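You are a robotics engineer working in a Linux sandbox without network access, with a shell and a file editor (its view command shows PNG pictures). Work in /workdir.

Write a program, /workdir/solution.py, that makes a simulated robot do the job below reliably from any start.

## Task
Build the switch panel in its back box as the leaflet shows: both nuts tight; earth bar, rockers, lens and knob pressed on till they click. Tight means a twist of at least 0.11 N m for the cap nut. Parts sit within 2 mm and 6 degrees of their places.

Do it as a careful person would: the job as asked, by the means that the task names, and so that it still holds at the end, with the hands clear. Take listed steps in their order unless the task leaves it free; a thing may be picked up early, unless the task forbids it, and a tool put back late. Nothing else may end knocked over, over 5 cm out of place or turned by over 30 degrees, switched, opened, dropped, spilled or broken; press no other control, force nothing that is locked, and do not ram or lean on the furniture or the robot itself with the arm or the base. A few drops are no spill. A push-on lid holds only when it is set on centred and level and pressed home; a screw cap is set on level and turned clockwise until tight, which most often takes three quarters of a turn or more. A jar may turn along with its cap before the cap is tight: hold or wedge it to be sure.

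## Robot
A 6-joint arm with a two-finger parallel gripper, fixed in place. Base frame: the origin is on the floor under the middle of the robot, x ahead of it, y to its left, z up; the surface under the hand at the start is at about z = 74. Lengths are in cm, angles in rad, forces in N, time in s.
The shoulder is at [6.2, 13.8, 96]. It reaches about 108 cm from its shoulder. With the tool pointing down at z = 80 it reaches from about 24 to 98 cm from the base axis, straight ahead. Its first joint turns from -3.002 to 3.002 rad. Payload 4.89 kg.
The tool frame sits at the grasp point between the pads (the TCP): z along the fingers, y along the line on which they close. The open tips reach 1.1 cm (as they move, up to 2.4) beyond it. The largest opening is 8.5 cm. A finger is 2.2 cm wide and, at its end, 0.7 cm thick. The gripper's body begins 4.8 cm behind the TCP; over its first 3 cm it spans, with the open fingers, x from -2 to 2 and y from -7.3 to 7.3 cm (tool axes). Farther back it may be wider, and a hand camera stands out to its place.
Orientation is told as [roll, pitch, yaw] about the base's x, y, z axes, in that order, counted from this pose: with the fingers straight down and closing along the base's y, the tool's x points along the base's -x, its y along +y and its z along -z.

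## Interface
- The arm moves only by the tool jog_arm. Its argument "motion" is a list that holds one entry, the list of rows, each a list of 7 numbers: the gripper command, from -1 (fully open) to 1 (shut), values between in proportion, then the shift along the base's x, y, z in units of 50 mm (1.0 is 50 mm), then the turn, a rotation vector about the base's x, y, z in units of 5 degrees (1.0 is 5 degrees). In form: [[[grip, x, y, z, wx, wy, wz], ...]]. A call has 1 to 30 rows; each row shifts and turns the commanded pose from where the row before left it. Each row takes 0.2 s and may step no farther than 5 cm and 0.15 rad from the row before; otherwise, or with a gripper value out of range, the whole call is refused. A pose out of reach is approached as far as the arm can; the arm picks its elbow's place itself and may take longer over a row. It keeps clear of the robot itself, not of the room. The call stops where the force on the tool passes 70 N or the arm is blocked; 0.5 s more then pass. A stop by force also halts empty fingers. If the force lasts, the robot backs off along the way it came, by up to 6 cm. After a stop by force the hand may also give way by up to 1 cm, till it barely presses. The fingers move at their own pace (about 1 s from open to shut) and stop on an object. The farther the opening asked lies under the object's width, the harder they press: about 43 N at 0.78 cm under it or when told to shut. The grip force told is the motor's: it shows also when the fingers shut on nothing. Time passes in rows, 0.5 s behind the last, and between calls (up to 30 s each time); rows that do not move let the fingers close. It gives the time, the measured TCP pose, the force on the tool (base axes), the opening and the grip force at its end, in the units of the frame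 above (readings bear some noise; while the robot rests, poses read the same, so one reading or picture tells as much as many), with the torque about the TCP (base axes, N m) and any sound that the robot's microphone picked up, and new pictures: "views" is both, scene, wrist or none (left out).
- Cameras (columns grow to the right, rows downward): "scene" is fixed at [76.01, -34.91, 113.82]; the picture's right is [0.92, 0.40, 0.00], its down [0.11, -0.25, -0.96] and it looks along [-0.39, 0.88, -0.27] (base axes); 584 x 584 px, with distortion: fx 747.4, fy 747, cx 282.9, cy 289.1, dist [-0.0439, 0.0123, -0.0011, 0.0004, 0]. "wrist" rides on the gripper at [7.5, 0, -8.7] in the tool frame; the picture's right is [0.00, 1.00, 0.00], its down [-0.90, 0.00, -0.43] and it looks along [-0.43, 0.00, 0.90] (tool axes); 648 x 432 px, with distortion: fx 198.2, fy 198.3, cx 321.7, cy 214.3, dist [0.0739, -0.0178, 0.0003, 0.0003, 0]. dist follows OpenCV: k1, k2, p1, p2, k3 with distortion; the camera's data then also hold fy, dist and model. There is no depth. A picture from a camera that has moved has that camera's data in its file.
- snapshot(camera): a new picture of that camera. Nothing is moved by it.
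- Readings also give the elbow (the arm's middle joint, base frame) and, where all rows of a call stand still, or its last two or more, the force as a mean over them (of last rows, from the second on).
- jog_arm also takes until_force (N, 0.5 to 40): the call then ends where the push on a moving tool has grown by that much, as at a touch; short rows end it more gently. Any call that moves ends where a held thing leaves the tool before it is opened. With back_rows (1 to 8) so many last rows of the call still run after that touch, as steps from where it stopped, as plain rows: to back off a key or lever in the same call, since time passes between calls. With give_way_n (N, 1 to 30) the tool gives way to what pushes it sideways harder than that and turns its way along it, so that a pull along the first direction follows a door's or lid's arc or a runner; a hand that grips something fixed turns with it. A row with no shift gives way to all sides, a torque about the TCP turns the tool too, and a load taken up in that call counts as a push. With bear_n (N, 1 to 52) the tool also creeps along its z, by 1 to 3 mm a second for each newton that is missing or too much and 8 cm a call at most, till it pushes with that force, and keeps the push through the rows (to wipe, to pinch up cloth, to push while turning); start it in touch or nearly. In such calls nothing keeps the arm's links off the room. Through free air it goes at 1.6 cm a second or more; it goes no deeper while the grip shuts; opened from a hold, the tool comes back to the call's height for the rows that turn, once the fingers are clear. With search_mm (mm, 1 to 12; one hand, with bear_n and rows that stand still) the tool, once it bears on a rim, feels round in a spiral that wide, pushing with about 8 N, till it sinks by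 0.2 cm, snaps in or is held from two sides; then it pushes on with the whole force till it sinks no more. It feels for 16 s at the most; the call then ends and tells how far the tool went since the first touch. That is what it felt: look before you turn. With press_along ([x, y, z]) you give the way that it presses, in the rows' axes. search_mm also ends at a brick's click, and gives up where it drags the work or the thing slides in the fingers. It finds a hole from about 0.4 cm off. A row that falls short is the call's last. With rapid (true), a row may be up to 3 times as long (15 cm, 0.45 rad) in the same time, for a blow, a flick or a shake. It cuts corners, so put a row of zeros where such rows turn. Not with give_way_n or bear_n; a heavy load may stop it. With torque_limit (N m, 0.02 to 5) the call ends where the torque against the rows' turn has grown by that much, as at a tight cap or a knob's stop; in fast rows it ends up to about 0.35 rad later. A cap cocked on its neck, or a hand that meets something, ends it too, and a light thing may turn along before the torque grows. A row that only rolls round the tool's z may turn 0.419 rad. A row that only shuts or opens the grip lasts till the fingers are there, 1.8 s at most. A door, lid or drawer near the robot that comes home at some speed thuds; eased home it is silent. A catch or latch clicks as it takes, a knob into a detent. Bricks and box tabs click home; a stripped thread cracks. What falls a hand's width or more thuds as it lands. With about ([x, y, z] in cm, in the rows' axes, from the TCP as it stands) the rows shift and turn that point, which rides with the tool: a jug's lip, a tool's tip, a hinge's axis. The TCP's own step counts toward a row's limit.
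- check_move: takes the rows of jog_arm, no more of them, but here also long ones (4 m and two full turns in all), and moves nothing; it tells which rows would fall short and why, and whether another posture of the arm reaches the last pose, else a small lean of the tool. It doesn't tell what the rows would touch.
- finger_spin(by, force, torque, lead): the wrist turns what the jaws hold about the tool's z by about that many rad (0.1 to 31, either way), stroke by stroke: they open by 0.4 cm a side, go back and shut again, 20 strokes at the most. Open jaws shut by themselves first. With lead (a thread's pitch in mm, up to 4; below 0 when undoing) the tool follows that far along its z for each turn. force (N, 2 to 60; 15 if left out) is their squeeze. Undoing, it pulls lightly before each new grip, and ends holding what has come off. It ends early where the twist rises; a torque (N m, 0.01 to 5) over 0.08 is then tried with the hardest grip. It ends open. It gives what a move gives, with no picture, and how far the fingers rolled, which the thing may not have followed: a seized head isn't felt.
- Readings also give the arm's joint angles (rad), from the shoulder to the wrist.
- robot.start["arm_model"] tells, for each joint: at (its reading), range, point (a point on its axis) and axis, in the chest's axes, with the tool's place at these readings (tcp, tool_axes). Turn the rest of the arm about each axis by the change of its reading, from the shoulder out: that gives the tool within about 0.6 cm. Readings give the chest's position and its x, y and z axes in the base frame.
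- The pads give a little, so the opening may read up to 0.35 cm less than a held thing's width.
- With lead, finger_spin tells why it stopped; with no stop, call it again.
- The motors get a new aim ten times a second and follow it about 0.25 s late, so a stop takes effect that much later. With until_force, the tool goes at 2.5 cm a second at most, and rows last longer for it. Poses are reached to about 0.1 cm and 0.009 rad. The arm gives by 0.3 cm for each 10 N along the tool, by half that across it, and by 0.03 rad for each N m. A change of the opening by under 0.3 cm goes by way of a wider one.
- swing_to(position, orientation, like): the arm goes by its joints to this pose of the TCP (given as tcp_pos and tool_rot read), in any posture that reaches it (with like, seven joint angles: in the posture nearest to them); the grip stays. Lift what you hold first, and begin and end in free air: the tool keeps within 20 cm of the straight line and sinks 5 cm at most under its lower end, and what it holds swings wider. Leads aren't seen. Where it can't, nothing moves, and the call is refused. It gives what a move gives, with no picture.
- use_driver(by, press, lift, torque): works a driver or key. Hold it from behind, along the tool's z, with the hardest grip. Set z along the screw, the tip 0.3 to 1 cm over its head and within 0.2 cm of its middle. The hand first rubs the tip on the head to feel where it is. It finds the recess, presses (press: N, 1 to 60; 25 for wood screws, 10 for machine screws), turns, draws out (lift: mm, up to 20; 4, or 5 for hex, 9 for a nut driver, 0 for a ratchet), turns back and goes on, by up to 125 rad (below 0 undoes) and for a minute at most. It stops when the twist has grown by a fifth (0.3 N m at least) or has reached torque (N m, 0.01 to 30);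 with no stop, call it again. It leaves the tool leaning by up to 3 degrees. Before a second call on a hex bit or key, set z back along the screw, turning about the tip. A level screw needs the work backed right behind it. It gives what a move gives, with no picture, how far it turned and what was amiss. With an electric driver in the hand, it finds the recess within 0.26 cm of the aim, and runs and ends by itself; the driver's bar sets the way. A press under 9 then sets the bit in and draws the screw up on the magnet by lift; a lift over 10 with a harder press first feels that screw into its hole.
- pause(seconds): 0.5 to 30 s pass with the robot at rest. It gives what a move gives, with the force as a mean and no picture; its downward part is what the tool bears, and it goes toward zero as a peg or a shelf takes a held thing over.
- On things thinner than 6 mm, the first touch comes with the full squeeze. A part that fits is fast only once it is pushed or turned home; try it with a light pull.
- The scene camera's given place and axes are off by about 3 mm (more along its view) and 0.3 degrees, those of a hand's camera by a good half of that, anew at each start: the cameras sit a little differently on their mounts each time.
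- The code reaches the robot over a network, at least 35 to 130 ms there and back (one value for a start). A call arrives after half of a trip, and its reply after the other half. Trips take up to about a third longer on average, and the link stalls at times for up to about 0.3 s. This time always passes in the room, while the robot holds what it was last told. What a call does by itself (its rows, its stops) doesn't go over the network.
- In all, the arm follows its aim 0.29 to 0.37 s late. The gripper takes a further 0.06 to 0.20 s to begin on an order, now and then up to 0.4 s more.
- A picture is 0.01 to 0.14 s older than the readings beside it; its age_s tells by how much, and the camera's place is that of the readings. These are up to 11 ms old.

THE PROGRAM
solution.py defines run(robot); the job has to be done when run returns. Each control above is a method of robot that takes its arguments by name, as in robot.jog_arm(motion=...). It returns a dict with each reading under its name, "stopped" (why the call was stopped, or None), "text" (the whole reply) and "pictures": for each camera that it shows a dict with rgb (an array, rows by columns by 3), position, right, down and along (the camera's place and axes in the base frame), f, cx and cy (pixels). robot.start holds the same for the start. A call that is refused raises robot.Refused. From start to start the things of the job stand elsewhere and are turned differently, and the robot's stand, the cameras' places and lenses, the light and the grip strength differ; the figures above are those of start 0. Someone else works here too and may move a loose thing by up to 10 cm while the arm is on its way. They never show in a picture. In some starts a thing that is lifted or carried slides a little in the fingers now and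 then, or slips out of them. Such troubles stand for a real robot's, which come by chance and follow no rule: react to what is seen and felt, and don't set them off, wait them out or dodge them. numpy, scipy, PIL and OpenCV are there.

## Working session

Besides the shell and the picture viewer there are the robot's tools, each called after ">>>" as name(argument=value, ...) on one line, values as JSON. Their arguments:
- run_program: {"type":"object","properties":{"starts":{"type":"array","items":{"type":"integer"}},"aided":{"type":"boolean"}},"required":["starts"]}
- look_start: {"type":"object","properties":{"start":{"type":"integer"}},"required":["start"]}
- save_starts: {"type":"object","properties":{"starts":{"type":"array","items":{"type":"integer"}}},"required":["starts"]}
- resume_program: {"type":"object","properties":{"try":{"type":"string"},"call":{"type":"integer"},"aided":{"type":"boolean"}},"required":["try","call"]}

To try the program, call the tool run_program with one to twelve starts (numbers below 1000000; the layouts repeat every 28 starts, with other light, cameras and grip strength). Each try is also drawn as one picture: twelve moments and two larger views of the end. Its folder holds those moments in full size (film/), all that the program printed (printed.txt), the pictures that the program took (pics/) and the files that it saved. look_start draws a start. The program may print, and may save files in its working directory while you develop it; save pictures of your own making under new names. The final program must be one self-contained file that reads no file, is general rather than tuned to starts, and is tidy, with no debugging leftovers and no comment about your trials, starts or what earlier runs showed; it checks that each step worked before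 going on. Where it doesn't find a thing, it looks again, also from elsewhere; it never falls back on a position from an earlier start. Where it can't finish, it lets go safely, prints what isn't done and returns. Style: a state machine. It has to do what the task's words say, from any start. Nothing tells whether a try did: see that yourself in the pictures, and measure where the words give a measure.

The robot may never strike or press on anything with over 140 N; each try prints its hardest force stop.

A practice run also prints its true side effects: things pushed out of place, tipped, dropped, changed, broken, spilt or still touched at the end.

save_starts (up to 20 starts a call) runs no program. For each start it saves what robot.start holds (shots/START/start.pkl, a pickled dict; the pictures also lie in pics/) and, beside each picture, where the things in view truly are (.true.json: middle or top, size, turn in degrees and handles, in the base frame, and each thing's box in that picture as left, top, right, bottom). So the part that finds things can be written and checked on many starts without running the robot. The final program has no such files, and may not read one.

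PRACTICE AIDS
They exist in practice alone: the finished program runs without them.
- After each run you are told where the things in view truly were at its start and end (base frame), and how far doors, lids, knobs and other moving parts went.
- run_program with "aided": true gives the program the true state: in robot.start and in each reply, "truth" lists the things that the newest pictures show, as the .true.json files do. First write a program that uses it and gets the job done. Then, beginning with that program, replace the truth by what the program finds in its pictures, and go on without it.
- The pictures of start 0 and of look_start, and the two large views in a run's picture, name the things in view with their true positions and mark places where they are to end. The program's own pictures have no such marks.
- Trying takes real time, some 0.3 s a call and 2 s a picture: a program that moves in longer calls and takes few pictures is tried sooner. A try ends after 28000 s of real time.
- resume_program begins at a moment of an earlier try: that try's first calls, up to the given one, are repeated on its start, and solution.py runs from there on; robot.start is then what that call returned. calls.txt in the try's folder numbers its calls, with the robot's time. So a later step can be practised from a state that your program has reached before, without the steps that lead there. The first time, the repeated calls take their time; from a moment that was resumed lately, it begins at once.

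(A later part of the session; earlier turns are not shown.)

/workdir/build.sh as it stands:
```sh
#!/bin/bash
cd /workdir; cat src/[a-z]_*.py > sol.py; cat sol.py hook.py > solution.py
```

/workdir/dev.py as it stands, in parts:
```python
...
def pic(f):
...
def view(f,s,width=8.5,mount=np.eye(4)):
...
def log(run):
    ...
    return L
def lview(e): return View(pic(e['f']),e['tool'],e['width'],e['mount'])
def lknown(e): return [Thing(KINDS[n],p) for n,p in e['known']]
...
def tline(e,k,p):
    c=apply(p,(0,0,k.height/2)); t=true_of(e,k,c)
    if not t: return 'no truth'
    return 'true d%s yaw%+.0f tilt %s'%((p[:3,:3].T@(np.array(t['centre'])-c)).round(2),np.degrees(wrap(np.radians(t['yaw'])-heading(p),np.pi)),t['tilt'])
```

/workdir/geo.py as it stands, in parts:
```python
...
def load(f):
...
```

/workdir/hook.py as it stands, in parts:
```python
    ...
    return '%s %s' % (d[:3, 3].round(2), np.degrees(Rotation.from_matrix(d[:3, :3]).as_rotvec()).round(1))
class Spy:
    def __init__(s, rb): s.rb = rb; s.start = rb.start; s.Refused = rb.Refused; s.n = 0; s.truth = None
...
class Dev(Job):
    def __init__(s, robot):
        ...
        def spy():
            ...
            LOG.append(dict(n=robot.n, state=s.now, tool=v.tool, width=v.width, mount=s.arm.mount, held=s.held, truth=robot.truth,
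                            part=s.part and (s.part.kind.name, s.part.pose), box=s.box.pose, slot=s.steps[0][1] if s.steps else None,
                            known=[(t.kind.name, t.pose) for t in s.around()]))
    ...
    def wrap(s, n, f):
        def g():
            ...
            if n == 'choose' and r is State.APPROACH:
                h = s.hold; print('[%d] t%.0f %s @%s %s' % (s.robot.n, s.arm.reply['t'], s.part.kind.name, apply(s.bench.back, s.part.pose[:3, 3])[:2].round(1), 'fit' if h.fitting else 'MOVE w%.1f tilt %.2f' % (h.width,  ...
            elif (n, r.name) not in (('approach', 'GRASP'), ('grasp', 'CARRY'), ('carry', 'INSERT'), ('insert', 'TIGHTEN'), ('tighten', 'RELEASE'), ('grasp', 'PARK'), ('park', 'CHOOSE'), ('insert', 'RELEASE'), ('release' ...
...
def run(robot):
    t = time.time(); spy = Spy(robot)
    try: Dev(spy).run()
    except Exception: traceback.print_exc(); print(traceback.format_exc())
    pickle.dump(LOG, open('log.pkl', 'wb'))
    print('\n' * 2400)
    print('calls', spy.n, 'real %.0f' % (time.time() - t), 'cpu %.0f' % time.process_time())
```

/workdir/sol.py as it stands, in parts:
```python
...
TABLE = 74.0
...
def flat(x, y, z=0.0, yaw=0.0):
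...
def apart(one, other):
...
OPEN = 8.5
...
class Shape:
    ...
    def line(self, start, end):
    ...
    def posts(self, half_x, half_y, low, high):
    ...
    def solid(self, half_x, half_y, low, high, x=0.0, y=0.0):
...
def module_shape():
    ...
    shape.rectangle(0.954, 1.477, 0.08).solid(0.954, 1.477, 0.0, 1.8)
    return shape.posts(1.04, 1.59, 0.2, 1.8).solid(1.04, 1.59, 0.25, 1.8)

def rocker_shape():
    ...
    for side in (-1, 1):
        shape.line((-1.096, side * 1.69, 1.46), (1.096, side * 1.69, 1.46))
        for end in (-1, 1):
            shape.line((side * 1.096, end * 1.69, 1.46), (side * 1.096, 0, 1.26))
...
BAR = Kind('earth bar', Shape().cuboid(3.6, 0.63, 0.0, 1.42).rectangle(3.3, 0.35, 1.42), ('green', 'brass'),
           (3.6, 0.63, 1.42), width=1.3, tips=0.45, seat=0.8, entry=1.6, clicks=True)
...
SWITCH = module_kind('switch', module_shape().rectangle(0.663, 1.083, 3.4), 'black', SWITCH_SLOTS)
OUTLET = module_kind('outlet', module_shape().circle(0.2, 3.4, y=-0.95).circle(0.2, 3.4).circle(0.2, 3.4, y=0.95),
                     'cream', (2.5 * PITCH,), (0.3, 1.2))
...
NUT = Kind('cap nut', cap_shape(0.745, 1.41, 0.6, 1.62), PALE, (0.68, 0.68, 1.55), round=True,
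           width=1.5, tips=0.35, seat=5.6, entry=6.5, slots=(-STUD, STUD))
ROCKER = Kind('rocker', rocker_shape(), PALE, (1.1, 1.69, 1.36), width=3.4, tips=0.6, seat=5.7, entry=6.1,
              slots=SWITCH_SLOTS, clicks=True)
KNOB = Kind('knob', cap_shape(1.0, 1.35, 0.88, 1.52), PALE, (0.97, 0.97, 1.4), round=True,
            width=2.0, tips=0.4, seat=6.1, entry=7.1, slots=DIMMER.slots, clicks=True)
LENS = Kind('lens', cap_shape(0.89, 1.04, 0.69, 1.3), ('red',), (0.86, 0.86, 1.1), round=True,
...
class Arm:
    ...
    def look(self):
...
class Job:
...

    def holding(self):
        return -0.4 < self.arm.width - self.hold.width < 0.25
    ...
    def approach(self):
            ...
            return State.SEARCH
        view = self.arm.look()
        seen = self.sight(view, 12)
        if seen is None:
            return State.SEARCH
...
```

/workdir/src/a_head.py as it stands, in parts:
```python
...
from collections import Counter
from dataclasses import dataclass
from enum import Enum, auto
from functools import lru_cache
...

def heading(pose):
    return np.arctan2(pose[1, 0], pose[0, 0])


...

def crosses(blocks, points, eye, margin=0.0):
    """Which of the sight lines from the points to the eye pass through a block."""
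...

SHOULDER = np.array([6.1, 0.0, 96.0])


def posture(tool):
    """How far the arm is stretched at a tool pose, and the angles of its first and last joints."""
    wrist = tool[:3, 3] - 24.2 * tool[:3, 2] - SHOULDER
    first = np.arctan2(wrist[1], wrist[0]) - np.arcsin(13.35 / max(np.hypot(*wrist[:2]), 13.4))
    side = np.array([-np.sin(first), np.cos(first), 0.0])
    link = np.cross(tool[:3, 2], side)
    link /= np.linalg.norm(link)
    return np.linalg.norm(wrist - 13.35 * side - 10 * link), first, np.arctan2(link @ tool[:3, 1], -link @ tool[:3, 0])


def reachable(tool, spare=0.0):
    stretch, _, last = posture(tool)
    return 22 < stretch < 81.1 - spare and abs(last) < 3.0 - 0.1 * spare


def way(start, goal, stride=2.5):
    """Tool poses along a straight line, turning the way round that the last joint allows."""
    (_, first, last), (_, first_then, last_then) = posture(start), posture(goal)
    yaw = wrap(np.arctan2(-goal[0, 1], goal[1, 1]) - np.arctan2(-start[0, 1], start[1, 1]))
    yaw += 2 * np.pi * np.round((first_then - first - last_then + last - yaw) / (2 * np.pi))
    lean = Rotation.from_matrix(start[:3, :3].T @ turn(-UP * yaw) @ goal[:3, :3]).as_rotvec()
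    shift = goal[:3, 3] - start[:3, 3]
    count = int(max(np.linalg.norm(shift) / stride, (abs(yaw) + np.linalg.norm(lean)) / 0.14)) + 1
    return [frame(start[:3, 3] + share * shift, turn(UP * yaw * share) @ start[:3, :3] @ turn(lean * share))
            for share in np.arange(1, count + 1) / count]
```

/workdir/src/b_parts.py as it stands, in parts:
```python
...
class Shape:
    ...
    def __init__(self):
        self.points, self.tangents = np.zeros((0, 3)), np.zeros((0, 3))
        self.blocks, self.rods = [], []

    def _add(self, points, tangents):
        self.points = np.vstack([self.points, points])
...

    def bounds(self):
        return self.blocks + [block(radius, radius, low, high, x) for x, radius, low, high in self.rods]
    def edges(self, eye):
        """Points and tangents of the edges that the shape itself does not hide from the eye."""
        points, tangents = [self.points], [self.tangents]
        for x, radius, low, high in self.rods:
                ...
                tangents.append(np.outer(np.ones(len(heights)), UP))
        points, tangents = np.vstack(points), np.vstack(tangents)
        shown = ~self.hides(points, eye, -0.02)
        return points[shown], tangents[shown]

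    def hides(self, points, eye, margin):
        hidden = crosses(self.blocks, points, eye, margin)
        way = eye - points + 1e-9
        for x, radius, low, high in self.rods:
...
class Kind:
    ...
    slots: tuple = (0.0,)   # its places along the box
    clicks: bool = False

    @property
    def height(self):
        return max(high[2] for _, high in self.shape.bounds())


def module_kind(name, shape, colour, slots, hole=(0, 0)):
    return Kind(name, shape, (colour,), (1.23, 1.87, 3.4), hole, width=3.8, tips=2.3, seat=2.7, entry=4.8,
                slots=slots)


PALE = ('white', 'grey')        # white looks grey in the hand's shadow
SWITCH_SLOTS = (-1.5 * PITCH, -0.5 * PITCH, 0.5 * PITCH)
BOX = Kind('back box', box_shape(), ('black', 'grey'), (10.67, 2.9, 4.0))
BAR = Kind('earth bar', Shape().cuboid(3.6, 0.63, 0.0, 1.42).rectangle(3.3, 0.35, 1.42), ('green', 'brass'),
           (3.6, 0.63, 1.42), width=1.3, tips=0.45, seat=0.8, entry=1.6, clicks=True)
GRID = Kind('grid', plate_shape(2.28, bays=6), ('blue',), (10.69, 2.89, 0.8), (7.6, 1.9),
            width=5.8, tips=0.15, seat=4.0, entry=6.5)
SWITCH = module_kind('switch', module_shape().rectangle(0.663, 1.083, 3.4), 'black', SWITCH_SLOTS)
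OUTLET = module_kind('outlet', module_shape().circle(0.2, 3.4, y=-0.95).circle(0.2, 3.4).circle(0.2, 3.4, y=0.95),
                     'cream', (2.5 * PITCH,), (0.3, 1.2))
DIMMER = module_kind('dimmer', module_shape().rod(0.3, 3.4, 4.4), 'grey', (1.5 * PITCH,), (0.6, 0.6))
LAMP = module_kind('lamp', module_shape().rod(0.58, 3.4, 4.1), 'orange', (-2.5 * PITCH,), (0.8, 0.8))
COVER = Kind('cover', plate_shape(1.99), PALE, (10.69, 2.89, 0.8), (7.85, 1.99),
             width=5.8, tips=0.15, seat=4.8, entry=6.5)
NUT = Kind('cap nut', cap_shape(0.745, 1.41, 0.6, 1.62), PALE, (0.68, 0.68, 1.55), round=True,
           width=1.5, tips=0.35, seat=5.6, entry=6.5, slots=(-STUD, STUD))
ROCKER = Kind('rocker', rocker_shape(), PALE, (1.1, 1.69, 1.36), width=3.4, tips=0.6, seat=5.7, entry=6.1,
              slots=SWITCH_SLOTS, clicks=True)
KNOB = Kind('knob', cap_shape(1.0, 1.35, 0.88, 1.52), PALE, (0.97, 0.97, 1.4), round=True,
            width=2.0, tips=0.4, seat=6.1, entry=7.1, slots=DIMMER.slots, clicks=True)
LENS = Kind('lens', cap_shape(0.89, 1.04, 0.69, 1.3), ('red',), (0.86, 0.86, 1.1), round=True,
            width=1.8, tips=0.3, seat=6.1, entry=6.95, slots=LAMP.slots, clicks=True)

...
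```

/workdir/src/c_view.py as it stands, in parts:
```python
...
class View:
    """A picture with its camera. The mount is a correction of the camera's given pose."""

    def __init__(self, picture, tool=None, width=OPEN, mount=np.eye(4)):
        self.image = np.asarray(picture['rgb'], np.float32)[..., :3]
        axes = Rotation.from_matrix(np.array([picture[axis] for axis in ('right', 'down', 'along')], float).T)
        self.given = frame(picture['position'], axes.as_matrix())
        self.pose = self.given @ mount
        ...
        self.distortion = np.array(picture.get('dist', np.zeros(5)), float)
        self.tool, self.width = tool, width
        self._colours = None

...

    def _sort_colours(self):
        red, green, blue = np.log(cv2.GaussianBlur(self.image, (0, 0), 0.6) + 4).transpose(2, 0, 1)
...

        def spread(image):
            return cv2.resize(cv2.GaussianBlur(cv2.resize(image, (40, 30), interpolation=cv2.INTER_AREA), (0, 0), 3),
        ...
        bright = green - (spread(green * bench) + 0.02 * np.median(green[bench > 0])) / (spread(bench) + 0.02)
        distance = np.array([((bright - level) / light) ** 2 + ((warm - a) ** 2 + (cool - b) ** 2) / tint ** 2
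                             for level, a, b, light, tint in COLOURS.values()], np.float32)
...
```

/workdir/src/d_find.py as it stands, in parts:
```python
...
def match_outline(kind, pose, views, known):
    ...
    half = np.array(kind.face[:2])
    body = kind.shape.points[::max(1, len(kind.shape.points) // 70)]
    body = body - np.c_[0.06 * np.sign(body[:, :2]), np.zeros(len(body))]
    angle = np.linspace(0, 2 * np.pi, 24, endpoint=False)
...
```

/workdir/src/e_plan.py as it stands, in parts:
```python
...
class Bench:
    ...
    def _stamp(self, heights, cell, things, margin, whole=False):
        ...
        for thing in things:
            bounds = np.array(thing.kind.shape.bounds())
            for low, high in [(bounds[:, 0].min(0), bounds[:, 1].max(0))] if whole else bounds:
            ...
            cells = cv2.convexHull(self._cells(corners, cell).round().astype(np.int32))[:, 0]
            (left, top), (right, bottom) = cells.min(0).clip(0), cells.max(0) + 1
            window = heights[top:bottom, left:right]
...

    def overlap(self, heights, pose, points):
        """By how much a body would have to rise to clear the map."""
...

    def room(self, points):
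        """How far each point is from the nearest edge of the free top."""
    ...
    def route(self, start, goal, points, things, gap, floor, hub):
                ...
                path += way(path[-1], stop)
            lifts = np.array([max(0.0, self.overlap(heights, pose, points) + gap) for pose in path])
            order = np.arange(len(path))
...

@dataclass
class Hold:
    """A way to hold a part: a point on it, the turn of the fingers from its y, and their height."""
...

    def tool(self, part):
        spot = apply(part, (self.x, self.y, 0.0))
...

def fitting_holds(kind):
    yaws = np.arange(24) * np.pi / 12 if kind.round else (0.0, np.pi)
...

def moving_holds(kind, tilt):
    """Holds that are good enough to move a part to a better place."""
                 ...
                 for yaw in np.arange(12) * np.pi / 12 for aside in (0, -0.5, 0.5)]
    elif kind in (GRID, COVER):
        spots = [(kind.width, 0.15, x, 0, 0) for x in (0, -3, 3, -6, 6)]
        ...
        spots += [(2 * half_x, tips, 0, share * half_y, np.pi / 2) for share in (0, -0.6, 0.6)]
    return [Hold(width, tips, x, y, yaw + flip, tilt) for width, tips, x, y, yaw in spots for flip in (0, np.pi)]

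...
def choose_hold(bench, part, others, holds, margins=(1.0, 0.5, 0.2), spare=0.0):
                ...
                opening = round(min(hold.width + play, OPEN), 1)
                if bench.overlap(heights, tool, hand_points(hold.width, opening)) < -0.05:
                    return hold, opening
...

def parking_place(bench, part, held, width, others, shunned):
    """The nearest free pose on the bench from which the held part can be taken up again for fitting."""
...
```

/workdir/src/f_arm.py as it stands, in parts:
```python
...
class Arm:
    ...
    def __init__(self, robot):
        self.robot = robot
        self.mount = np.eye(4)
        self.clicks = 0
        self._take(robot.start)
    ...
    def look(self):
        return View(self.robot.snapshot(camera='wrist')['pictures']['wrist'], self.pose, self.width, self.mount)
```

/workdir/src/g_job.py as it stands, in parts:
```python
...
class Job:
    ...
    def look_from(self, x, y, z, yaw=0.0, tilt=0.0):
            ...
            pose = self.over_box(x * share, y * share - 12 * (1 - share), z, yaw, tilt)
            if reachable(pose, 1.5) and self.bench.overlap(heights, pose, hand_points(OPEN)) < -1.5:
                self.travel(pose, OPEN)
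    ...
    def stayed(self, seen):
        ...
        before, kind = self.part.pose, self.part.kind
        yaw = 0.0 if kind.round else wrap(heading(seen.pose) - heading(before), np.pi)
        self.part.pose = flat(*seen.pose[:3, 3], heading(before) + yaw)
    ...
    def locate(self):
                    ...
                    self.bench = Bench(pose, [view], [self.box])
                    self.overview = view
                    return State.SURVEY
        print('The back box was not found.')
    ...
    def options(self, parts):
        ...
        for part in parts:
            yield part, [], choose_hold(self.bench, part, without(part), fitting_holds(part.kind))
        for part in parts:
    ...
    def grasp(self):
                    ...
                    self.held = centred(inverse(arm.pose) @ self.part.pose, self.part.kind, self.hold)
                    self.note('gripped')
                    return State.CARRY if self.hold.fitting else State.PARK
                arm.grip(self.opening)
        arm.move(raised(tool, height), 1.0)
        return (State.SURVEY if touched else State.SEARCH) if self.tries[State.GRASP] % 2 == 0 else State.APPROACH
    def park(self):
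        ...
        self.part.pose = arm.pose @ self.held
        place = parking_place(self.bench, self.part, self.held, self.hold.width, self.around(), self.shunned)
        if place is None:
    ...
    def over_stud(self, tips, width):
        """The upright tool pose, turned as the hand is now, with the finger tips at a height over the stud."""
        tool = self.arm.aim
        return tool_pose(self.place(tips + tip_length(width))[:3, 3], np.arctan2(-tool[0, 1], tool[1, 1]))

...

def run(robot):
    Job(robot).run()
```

```bash
cd /workdir && cp -r src src_v12 && python3 - <<'E'
import re
def sub(path, old, new, count=1):
    s=open(path).read(); assert s.count(old)>=1, (path, old); open(path,'w').write(s.replace(old,new) if count==0 else s.replace(old,new,count))
# ---- tint
p='src/c_view.py'
sub(p,'''    """A picture with its camera. The mount is a correction of the camera's given pose."""

    def __init__(self, picture, tool=None, width=OPEN, mount=np.eye(4)):''','''    """A picture with its camera.

    The mount corrects the camera's given pose. The tint is that of the bench in this camera's pictures, if known.
    """

    def __init__(self, picture, tool=None, width=OPEN, mount=np.eye(4), tint=None):''')
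sub(p,"self.tool, self.width = tool, width\n","self.tool, self.width, self.tint = tool, width, tint\n")
s=open(p).read()
a=s.index("    def _sort_colours(self):"); b=s.index("        def spread(image):")
s=s[:a]+'''    def _bench_tint(self, warm, cool):
        """The commonest tint near the known one; with none known, the bluest of the common tints is the bench's."""
        counts = cv2.GaussianBlur(np.histogram2d(warm, cool, 100, [[-0.5, 0.5]] * 2)[0], (0, 0), 2.5)
        tints = np.mgrid[-0.495:0.5:0.01, -0.495:0.5:0.01].transpose(1, 2, 0)
        if self.tint is None:
            common = tints[(counts == cv2.dilate(counts, np.ones((9, 9)))) & (counts >= 0.07 * counts.max())]
            self.tint = common[np.argmax(common[:, 1] - common[:, 0])]
        near = np.linalg.norm(tints - self.tint, axis=2) < 0.09
        return tints[near][counts[near].argmax()].astype(np.float32)

    def _sort_colours(self):
        red, green, blue = np.log(cv2.GaussianBlur(self.image, (0, 0), 0.6) + 4).transpose(2, 0, 1)
        warm, cool = red - green, blue - green
        tint = self._bench_tint(warm[green > 3.9], cool[green > 3.9])
        warm, cool = warm - tint[0], cool - tint[1]
        bench = ((np.hypot(warm, cool) < 0.06) & (green > 3.7)).astype(np.float32)
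        if not bench.any():
            return {name: np.zeros(green.shape, np.uint8) for name in COLOURS}

'''+s[b:]
open(p,'w').write(s)
p='src/f_arm.py'
sub(p,"self.mount = np.eye(4)\n","self.mount, self.tint = np.eye(4), None\n")
sub(p,"        return View(self.robot.snapshot(camera='wrist')['pictures']['wrist'], self.pose, self.width, self.mount)",
"        picture = self.robot.snapshot(camera='wrist')['pictures']['wrist']\n        return View(picture, self.pose, self.width, self.mount, self.tint)")
sub('src/g_job.py',"self.overview = view\n","self.overview, arm.tint = view, view.tint\n")
sub('dev.py',"def lview(e): return View(pic(e['f']),e['tool'],e['width'],e['mount'])","""TINT={}
def run_tint(run):
    if run not in TINT:
        F=sorted(glob.glob('runs/%s/pics/*_wrist.png'%run),key=lambda f:int(f.split('/')[-1].split('_')[0]))
        v=View(pic(F[1][:-4])); v.colour('bench'); TINT[run]=v.tint
    return TINT[run]
def lview(e): return View(pic(e['f']),e['tool'],e['width'],e['mount'],e['tint'] if 'tint' in e else run_tint(e['run']))""")
E
./build.sh; cat > tmp/t24.py <<'E'
import sys; sys.path.insert(0,'/workdir')
from dev import *
import os
# scene-camera box guess on all saved starts
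bad=0
for s in sorted(int(s) for s in os.listdir('shots')):
    st=pickle.load(open('shots/%d/start.pkl'%s,'rb')); v=View(st['pictures']['scene'])
    g=box_guesses(v,flat(55,0,TABLE),55,100)
    if s<28: REF=globals().setdefault('REF',{}); REF[s]=g[0][0]
    d=apart(g[0][0],REF[s%28]) if g else 99
    if d>1.5 or g[0][1]<.15: print(s,v.tint.round(2),'d %.1f'%d,[round(x[1],2) for x in g])
print('done')
E
python3 tmp/t24.py; python3 tmp/t21.py 012_start41 25 27; cat tmp/t17.py | head -30
```

```text
101 [-0.21  0.15] d 2.0 [0.31, 0.09]
105 [-0.14  0.07] d 1.6 [0.36, 0.11]
109 [-0.18  0.09] d 2.0 [0.31, 0.1]
111 [-0.15  0.09] d 2.3 [0.28, 0.11]
115 [-0.12  0.08] d 3.7 [0.31, 0.12]
116 [-0.09  0.06] d 1.8 [0.33, 0.11]
120 [-0.2   0.12] d 3.1 [0.3, 0.09]
124 [-0.18  0.12] d 1.8 [0.26, 0.11]
126 [-0.22  0.17] d 1.6 [0.33, 0.1]
127 [-0.18  0.08] d 2.2 [0.31, 0.09]
128 [-0.2  0.1] d 1.6 [0.35, 0.1]
129 [-0.21  0.12] d 3.6 [0.31, 0.09]
133 [-0.2   0.12] d 2.9 [0.32, 0.09]
134 [-0.12  0.08] d 1.6 [0.35, 0.09]
139 [-0.16  0.14] d 2.2 [0.28, 0.1]
142 [-0.12  0.07] d 1.7 [0.33, 0.1]
143 [-0.22  0.14] d 3.0 [0.29, 0.09]
147 [-0.21  0.1 ] d 2.0 [0.36, 0.1]
148 [-0.24  0.12] d 3.6 [0.33, 0.1]
done
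import sys; sys.path.insert(0,'.'); sys.path.insert(0,'tmp')
from t16 import *
for run in sys.argv[1:]:
    L,V,p,T=survey_views(run); V=V[:6]+V[-1:]; t0=time.time()
    known=[Thing(BOX,p)]; b=Bench(p,V[-1:],known); chart=Chart(p@flat(np.mean(b.ends),b.front+25),np.ptp(b.ends)/2,26); line='%s: '%run[-2:]
    for kind in PLAINEST_FIRST:
        n=len(kind.slots); f=find(kind,V,chart,known,n+3); known+=[t for t in f[:n] if t.score>.3]; line+=kind.name[:4]+' '
        for k,t in enumerate(f[:n+1]):
            g=min((x for x in T if x.kind is kind),key=lambda x:apart(x.pose,t.pose)); d=apart(g.pose,t.pose); a=0 if kind.round else abs(np.degrees(wrap(heading(g.pose)-heading(t.pose),np.pi)))
            if k<n: line+='%.2f%s '%(t.score,'' if d<.35 and a<4 else ' !!(%.1f,%.0f)'%(d,a))
            else: line+='[%.2f] '%t.score
    print(line,'%.0fs'%(time.time()-t0),b.ends,b.front,flush=True)
```

View /workdir/tmp/m.png

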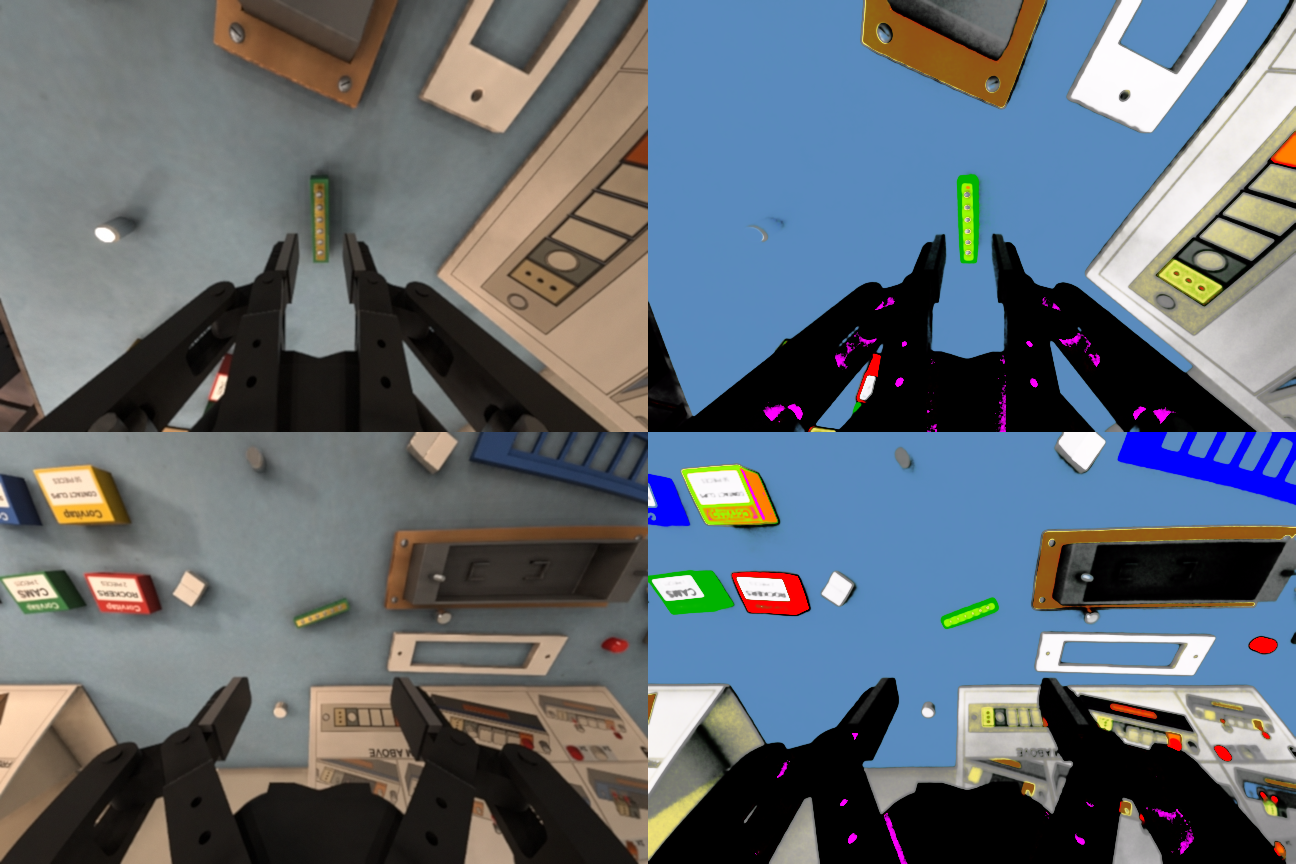

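```bash
cd /workdir && cat > tmp/ed.py <<'E'
def sub(path, old, new):
    path='/workdir/'+path; s=open(path).read(); assert s.count(old)==1, (path, s.count(old), old); open(path,'w').write(s.replace(old,new))
def span(path, first, last, new):
    """replace from `first` up to (not including) `last`"""
    path='/workdir/'+path; s=open(path).read(); assert s.count(first)==1,(first,s.count(first)); a=s.index(first); b=s.index(last,a+1) if last else len(s); open(path,'w').write(s[:a]+new+s[b:])
E
python3 - <<'E'
import sys; sys.path.insert(0,'/workdir/tmp')
from ed import *
p='src/c_view.py'
sub(p,'''        distance = np.array([((bright''','''        glare = self.image.min(2) > 230
        bright[glare], warm[glare], cool[glare] = COLOURS['white'][:3]
        distance = np.array([((bright''')
p='src/a_head.py'
sub(p,"from dataclasses import dataclass\n","from copy import copy\nfrom dataclasses import dataclass, replace\n")
sub(p,'''def crosses(''','''def corners(low, high):
    return np.array(list(product(*zip(low, high))))


def crosses(''')
span(p,"SHOULDER = ","def reachable",'''SHOULDER = np.array([6.1, 0.0, 96.0])
WRIST_POINTS = skin([block(8.0, 4.0, -4.0, 4.0, x=-7.5)], 2.0)


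def wrist_frame(tool):
    """The pose of the link behind the hand: its x points to the hand, its y along the axes of the arm's big joints."""
    wrist = tool[:3, 3] - 24.2 * tool[:3, 2]
    x, y = (wrist - SHOULDER)[:2]
    first = np.arctan2(y, x) - np.arcsin(13.35 / max(np.hypot(x, y), 13.4))
    side = np.array([-np.sin(first), np.cos(first), 0.0])
    link = np.cross(tool[:3, 2], side)
    link /= np.linalg.norm(link)
    return frame(wrist, np.c_[link, side, np.cross(link, side)])


def posture(tool):
    """How far the arm is stretched at a tool pose, and the angles of its first and last joints."""
    wrist = wrist_frame(tool)
    link, side = wrist[:3, :2].T
    return (np.linalg.norm(apply(wrist, (-10, -13.35, 0)) - SHOULDER), np.arctan2(-side[0], side[1]),
            np.arctan2(link @ tool[:3, 1], -link @ tool[:3, 0]))


def with_wrist(tool, points):
    """Points of the tool frame and points on the link behind the hand, in the base frame."""
    return np.vstack([apply(tool, points), apply(wrist_frame(tool), WRIST_POINTS)])


''')
p='src/b_parts.py'
sub(p,'''        self.blocks, self.rods = [], []
''','''        self.blocks, self.rods = [], []
        self.pose = np.eye(4)       # how it lies
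''')
span(p,"    def bounds(self):","        points, tangents = [self.points]",'''    def tipped(self, rotation):
        """The same shape turned, and laid down with its middle over the origin."""
        other = copy(self)
        other.pose = frame(rotation=rotation)
        low, high = other.extent()
        other.pose[:3, 3] = np.r_[-(low + high)[:2] / 2, -low[2]]
        return other

    def bounds(self):
        """Upright blocks that enclose its solids."""
        blocks = self.blocks + [block(radius, radius, low, high, x) for x, radius, low, high in self.rods]
        points = apply(self.pose, [corners(*ends) for ends in blocks])
        return np.stack([points.min(1), points.max(1)], 1)

    def extent(self):
        bounds = self.bounds()
        return bounds[:, 0].min(0), bounds[:, 1].max(0)

    def edges(self, eye):
        """Points and tangents of the edges that the shape itself does not hide from the eye."""
        eye, outer_eye = apply(inverse(self.pose), eye), eye
''')
sub(p,'''        points, tangents = np.vstack(points), np.vstack(tangents)
        shown = ~self.hides(points, eye, -0.02)
''','''        points, tangents = apply(self.pose, np.vstack(points)), np.vstack(tangents) @ self.pose[:3, :3].T
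        shown = ~self.hides(points, outer_eye, -0.02)
''')
sub(p,'''        hidden = crosses(self.blocks, points, eye, margin)
''','''        points, eye = apply(inverse(self.pose), points), apply(inverse(self.pose), eye)
        hidden = crosses(self.blocks, points, eye, margin)
''')
span(p,"    clicks: bool = False","def module_kind",'''    clicks: bool = False
    rests: tuple = ()       # how it can lie tipped over: turned about its z, then leant about y, in degrees
    lean: float = 0.0       # how far it is tipped over; its top then lies toward x
    righted: 'Kind' = None  # what a turn back about y makes of it

    @property
    def height(self):
        return self.shape.extent()[1][2]

    @property
    def period(self):
        """The turn on the bench after which it looks the same, unless it is round."""
        return 2 * np.pi if 0 < self.lean < np.pi else np.pi


@lru_cache(maxsize=None)
def lying(kind):
    """A kind of its own for each way in which a part can lie tipped over."""
    kinds, on_side = [], {}
    for spin, lean in kind.rests:
        shape = kind.shape.tipped(turn([0, np.radians(lean), 0]) @ turn(UP * np.radians(spin)))
        top = shape.extent()[1]
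        kinds.append(replace(kind, shape=shape, face=tuple(top), hole=(0, 0), round=kind.round and lean == 180,
                             width=2 * top[1], lean=np.radians(lean), righted=kind if lean < 120 else on_side[spin]))
        on_side[spin] = kinds[-1] if lean <= 90 else on_side[spin]
    return kinds


''')
span(p,"def module_kind","PALE = ",'''def module_kind(name, shape, colour, slots, hole=(0, 0), rests=((0, 180),)):
    return Kind(name, shape, (colour,), (1.23, 1.87, 3.4), hole, width=3.8, tips=2.3, seat=2.7, entry=4.8,
                slots=slots, rests=((0, 90), (90, 70), (90, 104)) + rests)


CAP_RESTS = ((0, 90), (0, 180))
''')
sub(p,"entry=1.6, clicks=True)","entry=1.6, clicks=True, rests=((90, 90), (90, 180)))")
sub(p,"(1.5 * PITCH,), (0.6, 0.6))","(1.5 * PITCH,), (0.6, 0.6),\n                     ((90, 146),))")
sub(p,"(-2.5 * PITCH,), (0.8, 0.8))","(-2.5 * PITCH,), (0.8, 0.8),\n                   ((0, 180), (90, 150)))")
sub(p,"slots=(-STUD, STUD))","slots=(-STUD, STUD), rests=CAP_RESTS)")
sub(p,"slots=SWITCH_SLOTS, clicks=True)","slots=SWITCH_SLOTS, clicks=True, rests=((0, 42), (90, 34), (0, 90), (90, 90), (0, 180)))")
sub(p,"slots=DIMMER.slots, clicks=True)","slots=DIMMER.slots, clicks=True, rests=CAP_RESTS)")
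sub(p,"slots=LAMP.slots, clicks=True)","slots=LAMP.slots, clicks=True, rests=CAP_RESTS)")
p='src/d_find.py'
sub(p,"    body = kind.shape.points[::max(1, len(kind.shape.points) // 70)]\n","    body = apply(kind.shape.pose, kind.shape.points[::max(1, len(kind.shape.points) // 70)])\n")
p='src/e_plan.py'
span(p,"            bounds = np.array(thing.kind.shape.bounds())","            (left, top)",'''            for low, high in [thing.kind.shape.extent()] if whole else thing.kind.shape.bounds():
                points = apply(thing.pose, corners(low - margin, high + margin))
                slabs.append((points[:, 2].max() - margin - TABLE, points))
        for height, points in slabs:
            cells = cv2.convexHull(self._cells(points, cell).round().astype(np.int32))[:, 0]
''')
span(p,"    def overlap(self","    def room",'''    def overlap(self, heights, points):
        """By how much points would have to rise to clear the map."""
        return (self._read(heights, points, self.FINE) + TABLE - points[:, 2]).max()

''')
sub(p,"self.overlap(heights, pose, points) + gap","self.overlap(heights, with_wrist(pose, points)) + gap")
span(p,"@dataclass\nclass Hold:","    def tool(self",'''class Use(Enum):
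    FIT = auto()
    MOVE = auto()
    RIGHT = auto()


@dataclass
class Hold:
    """A way to hold a part: a point on it, the turn of the fingers from its y, their height and their tilt."""
    use: Use
    width: float
    tips: float
    x: float = 0.0
    y: float = 0.0
    yaw: float = 0.0
    tilt: float = 0.0

''')
span(p,"def fitting_holds","def moving_holds",'''def useful_holds(kind):
    """Holds from which an upright part can be fitted, or a lying one turned toward upright."""
    yaws = np.arange(24) * np.pi / 12 if kind.round else (0.0, np.pi)
    if not kind.lean:
        return [Hold(Use.FIT, kind.width, kind.tips, yaw=yaw) for yaw in yaws]
    swing = kind.lean - kind.righted.lean
    return [Hold(Use.RIGHT, kind.width, 0.15, yaw=side + flip, tilt=share * swing)
            for side in (yaws if kind.period == np.pi else (0.0,)) for flip, share in ((0, -0.55), (np.pi, 0.45))]


''')
sub(p,'''    elif kind in (GRID, COVER):''','''    elif kind.lean:
        spots = [(kind.width, 0.15, 0, 0, 0)]
    elif kind in (GRID, COVER):''')
sub(p,"    return [Hold(width, tips, x, y, yaw + flip, tilt) for width, tips, x, y, yaw in spots for flip in (0, np.pi)]",
"    return [Hold(Use.MOVE, width, tips, x, y, yaw + flip, tilt)\n            for width, tips, x, y, yaw in spots for flip in (0, np.pi)]")
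sub(p,"bench.overlap(heights, tool, hand_points(hold.width, opening)) < -0.05","bench.overlap(heights, with_wrist(tool, hand_points(hold.width, opening))) < -0.05")
span(p,"def parking_place",None,'''def parking_place(bench, part, tool, width, others, shunned):
    """The nearest free pose on the bench for the held part from which it can be taken up again to some use."""
    grip = inverse(part.pose) @ tool
    outline = skin(part.kind.shape.bounds(), 0.6)
    hand = hand_points(width, round(width + 1.2, 1))
    grip = raised(grip, max(0.0, -apply(grip, hand)[:, 2].min()) + 0.3)     # the fingers may touch down first
    level = flat(*part.pose[:2, 3], TABLE, heading(part.pose))
    steps = sorted(product(np.arange(-44, 45, 2.0), repeat=2), key=lambda step: np.hypot(*step))
    for space in (2.5, 1.0):
        heights = bench.heights(others, space)
        for step, yaw in product(steps, np.array([0, 1, -1, 2, -2, 3, -3, 4]) * np.pi / 4):
            place = flat(*step) @ level @ flat(0, 0, 0, yaw)
            if (bench.room(apply(place, outline)).min() > space + 1
                    and bench.overlap(heights, apply(place, outline)) < 0.05
                    and all(apart(place, thing.pose) > 7 + thing.kind.face[0] + part.kind.face[0] for thing in shunned)
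                    and reachable(raised(place @ grip, 5), 3)
                    and bench.overlap(heights, with_wrist(place @ grip, hand)) < 0
                    and choose_hold(bench, Thing(part.kind, place), others, useful_holds(part.kind), (1.0,), 3)):
                return place
    return None
''')
sub('src/a_head.py','''def heading(pose):
    return np.arctan2(pose[1, 0], pose[0, 0])''','''def heading(pose):
    """The turn about the vertical, told by the y axis, about which tools and parts are tilted."""
    return np.arctan2(-pose[0, 1], pose[1, 1])''')
sub('src/a_head.py',"wrap(np.arctan2(-goal[0, 1], goal[1, 1]) - np.arctan2(-start[0, 1], start[1, 1]))","wrap(heading(goal) - heading(start))")
p='src/g_job.py'
sub(p,"self.bench.overlap(heights, pose, hand_points(OPEN)) < -1.5","self.bench.overlap(heights, with_wrist(pose, hand_points(OPEN))) < -1.5")
sub(p,"heading(before), np.pi)","heading(before), kind.period)")
sub(p,"fitting_holds(part.kind))","useful_holds(part.kind))")
sub(p,"State.CARRY if self.hold.fitting else State.PARK","State.CARRY if self.hold.use is Use.FIT else State.PARK")
sub(p,'''                    self.note('gripped')
''','''                    self.note('gripped')
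                    if self.hold.use is Use.RIGHT:
                        self.part.kind, self.held = righted(self.held, self.part.kind, self.hold)
''')
sub(p,"parking_place(self.bench, self.part, self.held,","parking_place(self.bench, self.part, arm.pose,")
sub(p,'''        tool = self.arm.aim
        return tool_pose(self.place(tips + tip_length(width))[:3, 3], np.arctan2(-tool[0, 1], tool[1, 1]))''','''        return tool_pose(self.place(tips + tip_length(width))[:3, 3], heading(self.arm.aim))''')
sub(p,'''def run(robot):''','''def righted(held, kind, hold):
    """The kind that a lying part becomes as a hold turns it, and that one's pose in the tool frame."""
    side = flat(0, 0, 0, hold.yaw + np.pi * (hold.tilt > 0))
    return kind.righted, held @ side @ kind.shape.pose @ inverse(kind.righted.shape.pose)


def run(robot):''')
sub('hook.py',"'fit' if h.fitting else 'MOVE w%.1f tilt %.2f' % (h.width, h.tilt)","'fit' if h.use is Use.FIT else '%s w%.1f tilt %.2f' % (h.use.name, h.width, h.tilt)")
E
./build.sh; python3 -c "
from dev import *
for k in LEAFLET:
    for v in lying(k): print(k.name, round(np.degrees(v.lean)), np.round(v.face,2), v.round, round(np.degrees(v.righted.lean)))
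"; cat tmp/t20.py tmp/t16.py
```

```text
earth bar 90 [0.71 3.6  1.26] False 0
earth bar 180 [0.63 3.6  1.42] False 90
switch 90 [1.67 2.22 2.52] False 0
switch 70 [2.15 1.26 4.35] False 0
switch 104 [2.03 1.26 4.34] False 0
switch 180 [1.26 2.22 3.34] False 90
outlet 90 [1.67 2.22 2.52] False 0
outlet 70 [2.15 1.26 4.35] False 0
outlet 104 [2.03 1.26 4.34] False 0
outlet 180 [1.26 2.22 3.34] False 90
dimmer 90 [2.2  2.22 2.52] False 0
dimmer 70 [2.37 1.26 4.35] False 0
dimmer 104 [2.35 1.26 4.34] False 0
dimmer 146 [2.33 1.26 4.65] False 70
lamp 90 [2.05 2.22 2.52] False 0
lamp 70 [2.28 1.26 4.35] False 0
lamp 104 [2.24 1.26 4.34] False 0
lamp 180 [1.26 2.22 4.1 ] False 90
lamp 150 [2.29 1.26 4.58] False 70
cap nut 90 [0.81 0.74 1.49] False 0
cap nut 180 [0.75 0.74 1.62] True 90
rocker 42 [1.09 1.69 2.08] False 0
rocker 34 [1.63 1.1  2.57] False 0
rocker 90 [0.63 1.69 2.19] False 0
rocker 90 [0.63 1.1  3.38] False 0
rocker 180 [1.1  1.69 1.26] False 90
knob 90 [0.76 1.   2.  ] False 0
knob 180 [1.   1.   1.52] True 90
lens 90 [0.65 0.89 1.78] False 0
lens 180 [0.89 0.89 1.3 ] True 90
import sys; sys.path.insert(0,'.'); sys.path.insert(0,'tmp')
from t16 import *
class J(Job):
    def __init__(s,box,bench,T):
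        s.steps=[(k,x) for k in LEAFLET for x in k.slots]; s.box=Thing(BOX,box); s.bench=bench; s.loose=T; s.fitted=[]; s.tries=Counter()
def plan(box,bench,T):
    j=J(box,bench,T); out=[]
    while j.steps:
        j.tries[State.CHOOSE]+=1; t0=time.time()
        if j.choose() is not State.APPROACH: out.append('FAIL %s %s'%(j.steps[0][0].name,[apply(bench.back,t.pose[:3,3])[:2].round(1) for t in j.loose if t.kind is j.steps[0][0]])); k=j.steps.pop(0); j.loose=[t for t in j.loose if t.kind is not k[0]]; j.steps=[x for x in j.steps if x[0] is not k[0]]; continue
        if j.hold.fitting:
            j.loose.remove(j.part); j.part.pose=j.place(j.part.kind.seat); j.fitted.append(j.part); j.steps.pop(0); j.tries.clear()
        else:
            held=inverse(j.hold.tool(j.part.pose))@j.part.pose; pl=parking_place(bench,j.part,held,j.hold.width,j.around(),j.shunned)
            out.append('%s%s t%.2f->%s %.0fs'%(j.part.kind.name[:4],apply(bench.back,j.part.pose[:3,3])[:2].round(0),j.hold.tilt,None if pl is None else apply(bench.back,pl[:3,3])[:2].round(0),time.time()-t0))
            if pl is None: break
            j.part.pose=pl
    return out
if __name__=='__main__':
  for run in sys.argv[1:]:
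    if run.isdigit():
        s=int(run); p,m=pickle.load(open('tmp/B.pkl','rb'))[s]; V=[view(f,s,mount=m) for f in survey_files(s)[:7]]; T=truth(s)
    else: L,V,p,T=survey_views(run); V=V[:6]
    print(run,plan(p,Bench(p,V,T+[Thing(BOX,p)]),T),flush=True)
import sys; sys.path.insert(0,'.')
from dev import *
def survey_views(run):
    L=log(run); S=[e for e in L if e['state']=='survey'][:10]; m=L[-1]['mount']; V=[lview(e) for e in S+L[:1]]
    for v in V: v.pose=v.given@m
    T=[]
    for e in S[::-1]:
        for t in (e['truth'] or []):
            if t['name'] in NAMES and not any(np.hypot(*(np.array(t['centre'][:2])-o['centre'][:2]))<.5 for o in T): T.append(t)
    return L,V,L[-1]['box'],things(T)
if __name__=='__main__':
    o=[]
    for run in sys.argv[1:]:
        L,V,box,T=survey_views(run); o+=[(255*(bgr(v)/255.)**.7).astype(np.uint8) for v in V[:6]]
        e=next(e for e in L if e['state']=='approach'); K=lknown(e)+[Thing(KINDS[e['part'][0]],e['part'][1])]
        print(run,'false:',[(k.kind.name,apply(inverse(box),k.pose[:3,3])[:2].round(1)) for k in K if k.kind is not BOX and min([apart(k.pose,t.pose) for t in T if t.kind is k.kind]+[9])>.7])
        print('missed:',[(t.kind.name,apply(inverse(box),t.pose[:3,3])[:2].round(1)) for t in T if min([apart(k.pose,t.pose) for k in K if t.kind is k.kind]+[9])>.7],len(T))
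    mont(o[:12],'tmp/m.png',3,1)
```

```bash
cd /workdir && python3 - <<'E'
import sys; sys.path.insert(0,'/workdir/tmp')
from ed import *
p='src/b_parts.py'
sub(p,'''        shape.line((-1.096, side * 1.69, 1.46), (1.096, side * 1.69, 1.46))
''','''        shape.line((-1.096, side * 1.69, 1.46), (1.096, side * 1.69, 1.46)).solid(1.096, 0.02, 1.2, 1.46, y=side * 1.67)
''')
sub(p,"    return shape.posts(1.04, 1.59, 0.2, 1.8).solid(1.04, 1.59, 0.25, 1.8)","    return shape.posts(1.04, 1.59, 0.2, 1.8).solid(1.04, 1.59, 0.25, 1.8).solid(0.6, 1.0, 3.3, 3.4)")
p='src/e_plan.py'
sub(p,"TABLE, heading(part.pose))\n    steps","TABLE, heading(tool) - heading(grip))\n    steps")
sub(p,'''    swing = kind.lean - kind.righted.lean
    return [Hold(Use.RIGHT, kind.width, 0.15, yaw''','''    swing, tips = kind.lean - kind.righted.lean, max(0.15, kind.height / 2 - 1.1)
    return [Hold(Use.RIGHT, kind.width, tips, yaw''')
p='src/g_job.py'
sub(p,'''        view = self.arm.look()
        seen = self.sight(view, 12)
        if seen is None:''','''        view = self.arm.look()
        seen = self.sight(view, 12)
        if seen is None:''')
sub(p,'''    def holding(self):''','''    def look_around(self):
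        """Close pictures of the part in work from three sides."""
        x, y = apply(inverse(self.box.pose), self.part.pose[:3, 3])[:2]
        return [self.look_from(x, y, self.part.kind.height + 4.2, yaw) for yaw in (-1.9, 0.0, 1.9)]

    def holding(self):''')
sub('hook.py',"part=s.part and (s.part.kind.name, s.part.pose),","tint=s.arm.tint, lie=s.part and _lie(s.part.kind), lies=[_lie(t.kind) for t in s.around()], part=s.part and (s.part.kind.name, s.part.pose),")
sub('hook.py',"class Spy:","def _lie(k):\n    up = next((u for u in LEAFLET if u.name == k.name), None)\n    return lying(up).index(k) if up and k in lying(up) else None\nclass Spy:")
sub('hook.py',"print('\\n' * 2400)","print(' ' * 2400)")
sub('hook.py',"    try: Dev(spy).run()","    try: globals().get('Trial', Dev)(spy).run()")
E
cat > tmp/tipper.py <<'E'

def variant(kind, rest): return lying(kind)[kind.rests.index(rest)]
def pseudo(kind, spin, lean):
    shape = kind.shape.tipped(turn([0, np.radians(lean), 0]) @ turn(UP * np.radians(spin))); top = shape.extent()[1]
    return replace(kind, shape=shape, face=tuple(top), hole=(0, 0), round=False, width=2 * top[1], lean=np.radians(lean) or 1e-6)
SCRIPTS = [(SWITCH, [(0, 90), (0, 180)]), (SWITCH, [(90, 70)]), (SWITCH, [(90, 104)]), (BAR, [(90, 90), (90, 180)]), (NUT, list(CAP_RESTS)),
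           (KNOB, list(CAP_RESTS)), (LENS, list(CAP_RESTS)), (ROCKER, [(0, 42)]), (ROCKER, [(90, 34)]), (ROCKER, [(0, 90), (0, 180)]), (ROCKER, [(90, 90)]),
           (LAMP, [(0, 90), (0, 180)]), (DIMMER, [(0, 90)]), (DIMMER, [(90, 70), (90, 146)]), (LAMP, [(90, 70), (90, 150)]), (OUTLET, [(0, 90), (0, 180)])]
class Trial(Dev):
    def truth_line(s):
        c = apply(s.part.pose, (0, 0, s.part.kind.height / 2)); T = [t for t in s.robot.truth or [] if s.part.kind.name.split()[-1] in t['name'] and (s.part.kind.name != 'lamp' or 'lens' not in t['name']) and (s.part.kind.name != 'dimmer' or 'knob' not in t['name'])]
        if not T: return None, None
        t = min(T, key=lambda t: np.linalg.norm(t['centre'] - c)); return t, s.part.pose[:3, :3].T @ (t['centre'] - c)
    def sight(s, view, reach): return Thing(s.part.kind, s.part.pose, 1.0) if s.part.kind.lean else super().sight(view, reach)
    def crowded(s, v): return 0
    def flip(s, flips=(0,)):
        part = s.part; target = part.kind.righted; start = part.pose
        for n in range(3):
            choice = None
            for f in flips:
                part.pose = start @ flat(0, 0, 0, f); choice = choose_hold(s.bench, part, s.around(), useful_holds(part.kind))
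                if choice: break
            choice = choice or choose_moving_hold(s.bench, part, s.around())
            if not choice: print('   no hold'); return False
            s.hold, s.opening = choice; s.shunned = []; s.tries.clear()
            print('   [%d] %s w%.2f tilt %.2f' % (s.robot.n, s.hold.use.name, s.hold.width, s.hold.tilt), end='')
            if s.approach() is not State.GRASP or s.grasp() is not State.PARK: print('   grasp failed w%.2f' % s.arm.width); return False
            print(' got %.2f' % s.arm.width, end='')
            if s.park() is not State.CHOOSE: return False
            start = part.pose
            if part.kind is target: return True
    def pictures(s):
        s.now = 'examine'; s.look_around(); t, d = s.truth_line()
        x, y = apply(inverse(s.box.pose), s.part.pose[:3, 3])[:2]; s.now = 'search'; s.look_from(x, y, 17)
        if t is None: print(' no truth'); return False
        print(' -> lean %.0f true tilt %s d%s yaw %.0f' % (np.degrees(s.part.kind.lean), t['tilt'], d.round(2), np.degrees(wrap(np.radians(t['yaw']) - heading(s.part.pose)))))
        s.part.pose = s.part.pose @ flat(d[0], d[1])
        return abs(t['tilt'] - np.degrees(s.part.kind.lean)) < 15
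    def run(s):
        s.tries[State.SURVEY] = 1; s.locate(); s.survey()
        rng = np.random.default_rng(int(s.overview.image.sum())); used = []
        for i in rng.permutation(len(SCRIPTS)):
            kind, rests = SCRIPTS[i]
            if s.arm.reply['t'] > 850: break
            parts = [t for t in s.loose if t.kind is kind]
            if not parts: continue
            s.part = part = parts[rng.integers(len(parts))]; print(kind.name, rests); spin = rests[0][0]; lean = 0; ok = True
            part.pose = part.pose @ flat(0, 0, 0, -np.radians(spin))
            for _, nxt in rests:
                part.kind = pseudo(kind, spin, -lean); part.kind.righted = pseudo(kind, spin, -nxt)
                if lean: part.pose = part.pose @ flat(0, 0, 0, np.pi); part.kind.righted.lean += 2 * np.pi; part.kind.lean += 2 * np.pi
                side = globals()['useful_holds']
                ok = s.flip((0,) if lean else (0, np.pi, np.pi / 2, -np.pi / 2) if kind.round else (0, np.pi))
                if not ok: break
                part.kind = variant(kind, (spin, nxt)); part.pose = part.pose @ flat(0, 0, 0, np.pi); lean = nxt
                ok = s.pictures()
                if not ok: break
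            while ok and part.kind.lean:
                ok = s.flip() and s.pictures()
            if s.held is not None: return
_uh = useful_holds
def useful_holds(kind):
    if kind.lean and kind not in lying(next(u for u in LEAFLET if u.name == kind.name)):
        if kind.righted is None: return [Hold(Use.MOVE, kind.width, 0.2, yaw=y, tilt=t) for y, t in ((0, .7), (np.pi, -.86))]
        return [h for h in _uh(kind) if abs(wrap(h.yaw + np.pi * (h.tilt > 0))) < 1e-3]
    return _uh(kind)
E
./build.sh; cat sol.py hook.py tmp/tipper.py > solution.py; sed -i 's/j.hold.fitting/j.hold.use is Use.FIT/; s/parking_place(bench,j.part,held,/parking_place(bench,j.part,j.hold.tool(j.part.pose),/' tmp/t20.py; time python3 tmp/t20.py 012_start37 012_start45 012_start52 3 5
```

```text
012_start37 ['swit[-26.  14.] t0.52->[-22.   5.] 1s']
012_start45 ['outl[-32.  13.] t0.52->[-25.   6.] 1s', 'cove[0. 9.] t0.00->[-18.  -1.] 1s']
012_start52 ['lens[25. 21.] t0.26->[28. 18.] 1s']
3 ['swit[-38.   5.] t0.26->[-31.   6.] 0s', 'cap [-5. -5.] t0.52->[-5. -8.] 3s']
5 ['swit[-32.  17.] t0.52->[-27.   5.] 1s', 'dimm[-24.  12.] t0.26->[-24.   6.] 0s']
real	0m19.976s
user	0m18.351s
sys	0m0.662s
```

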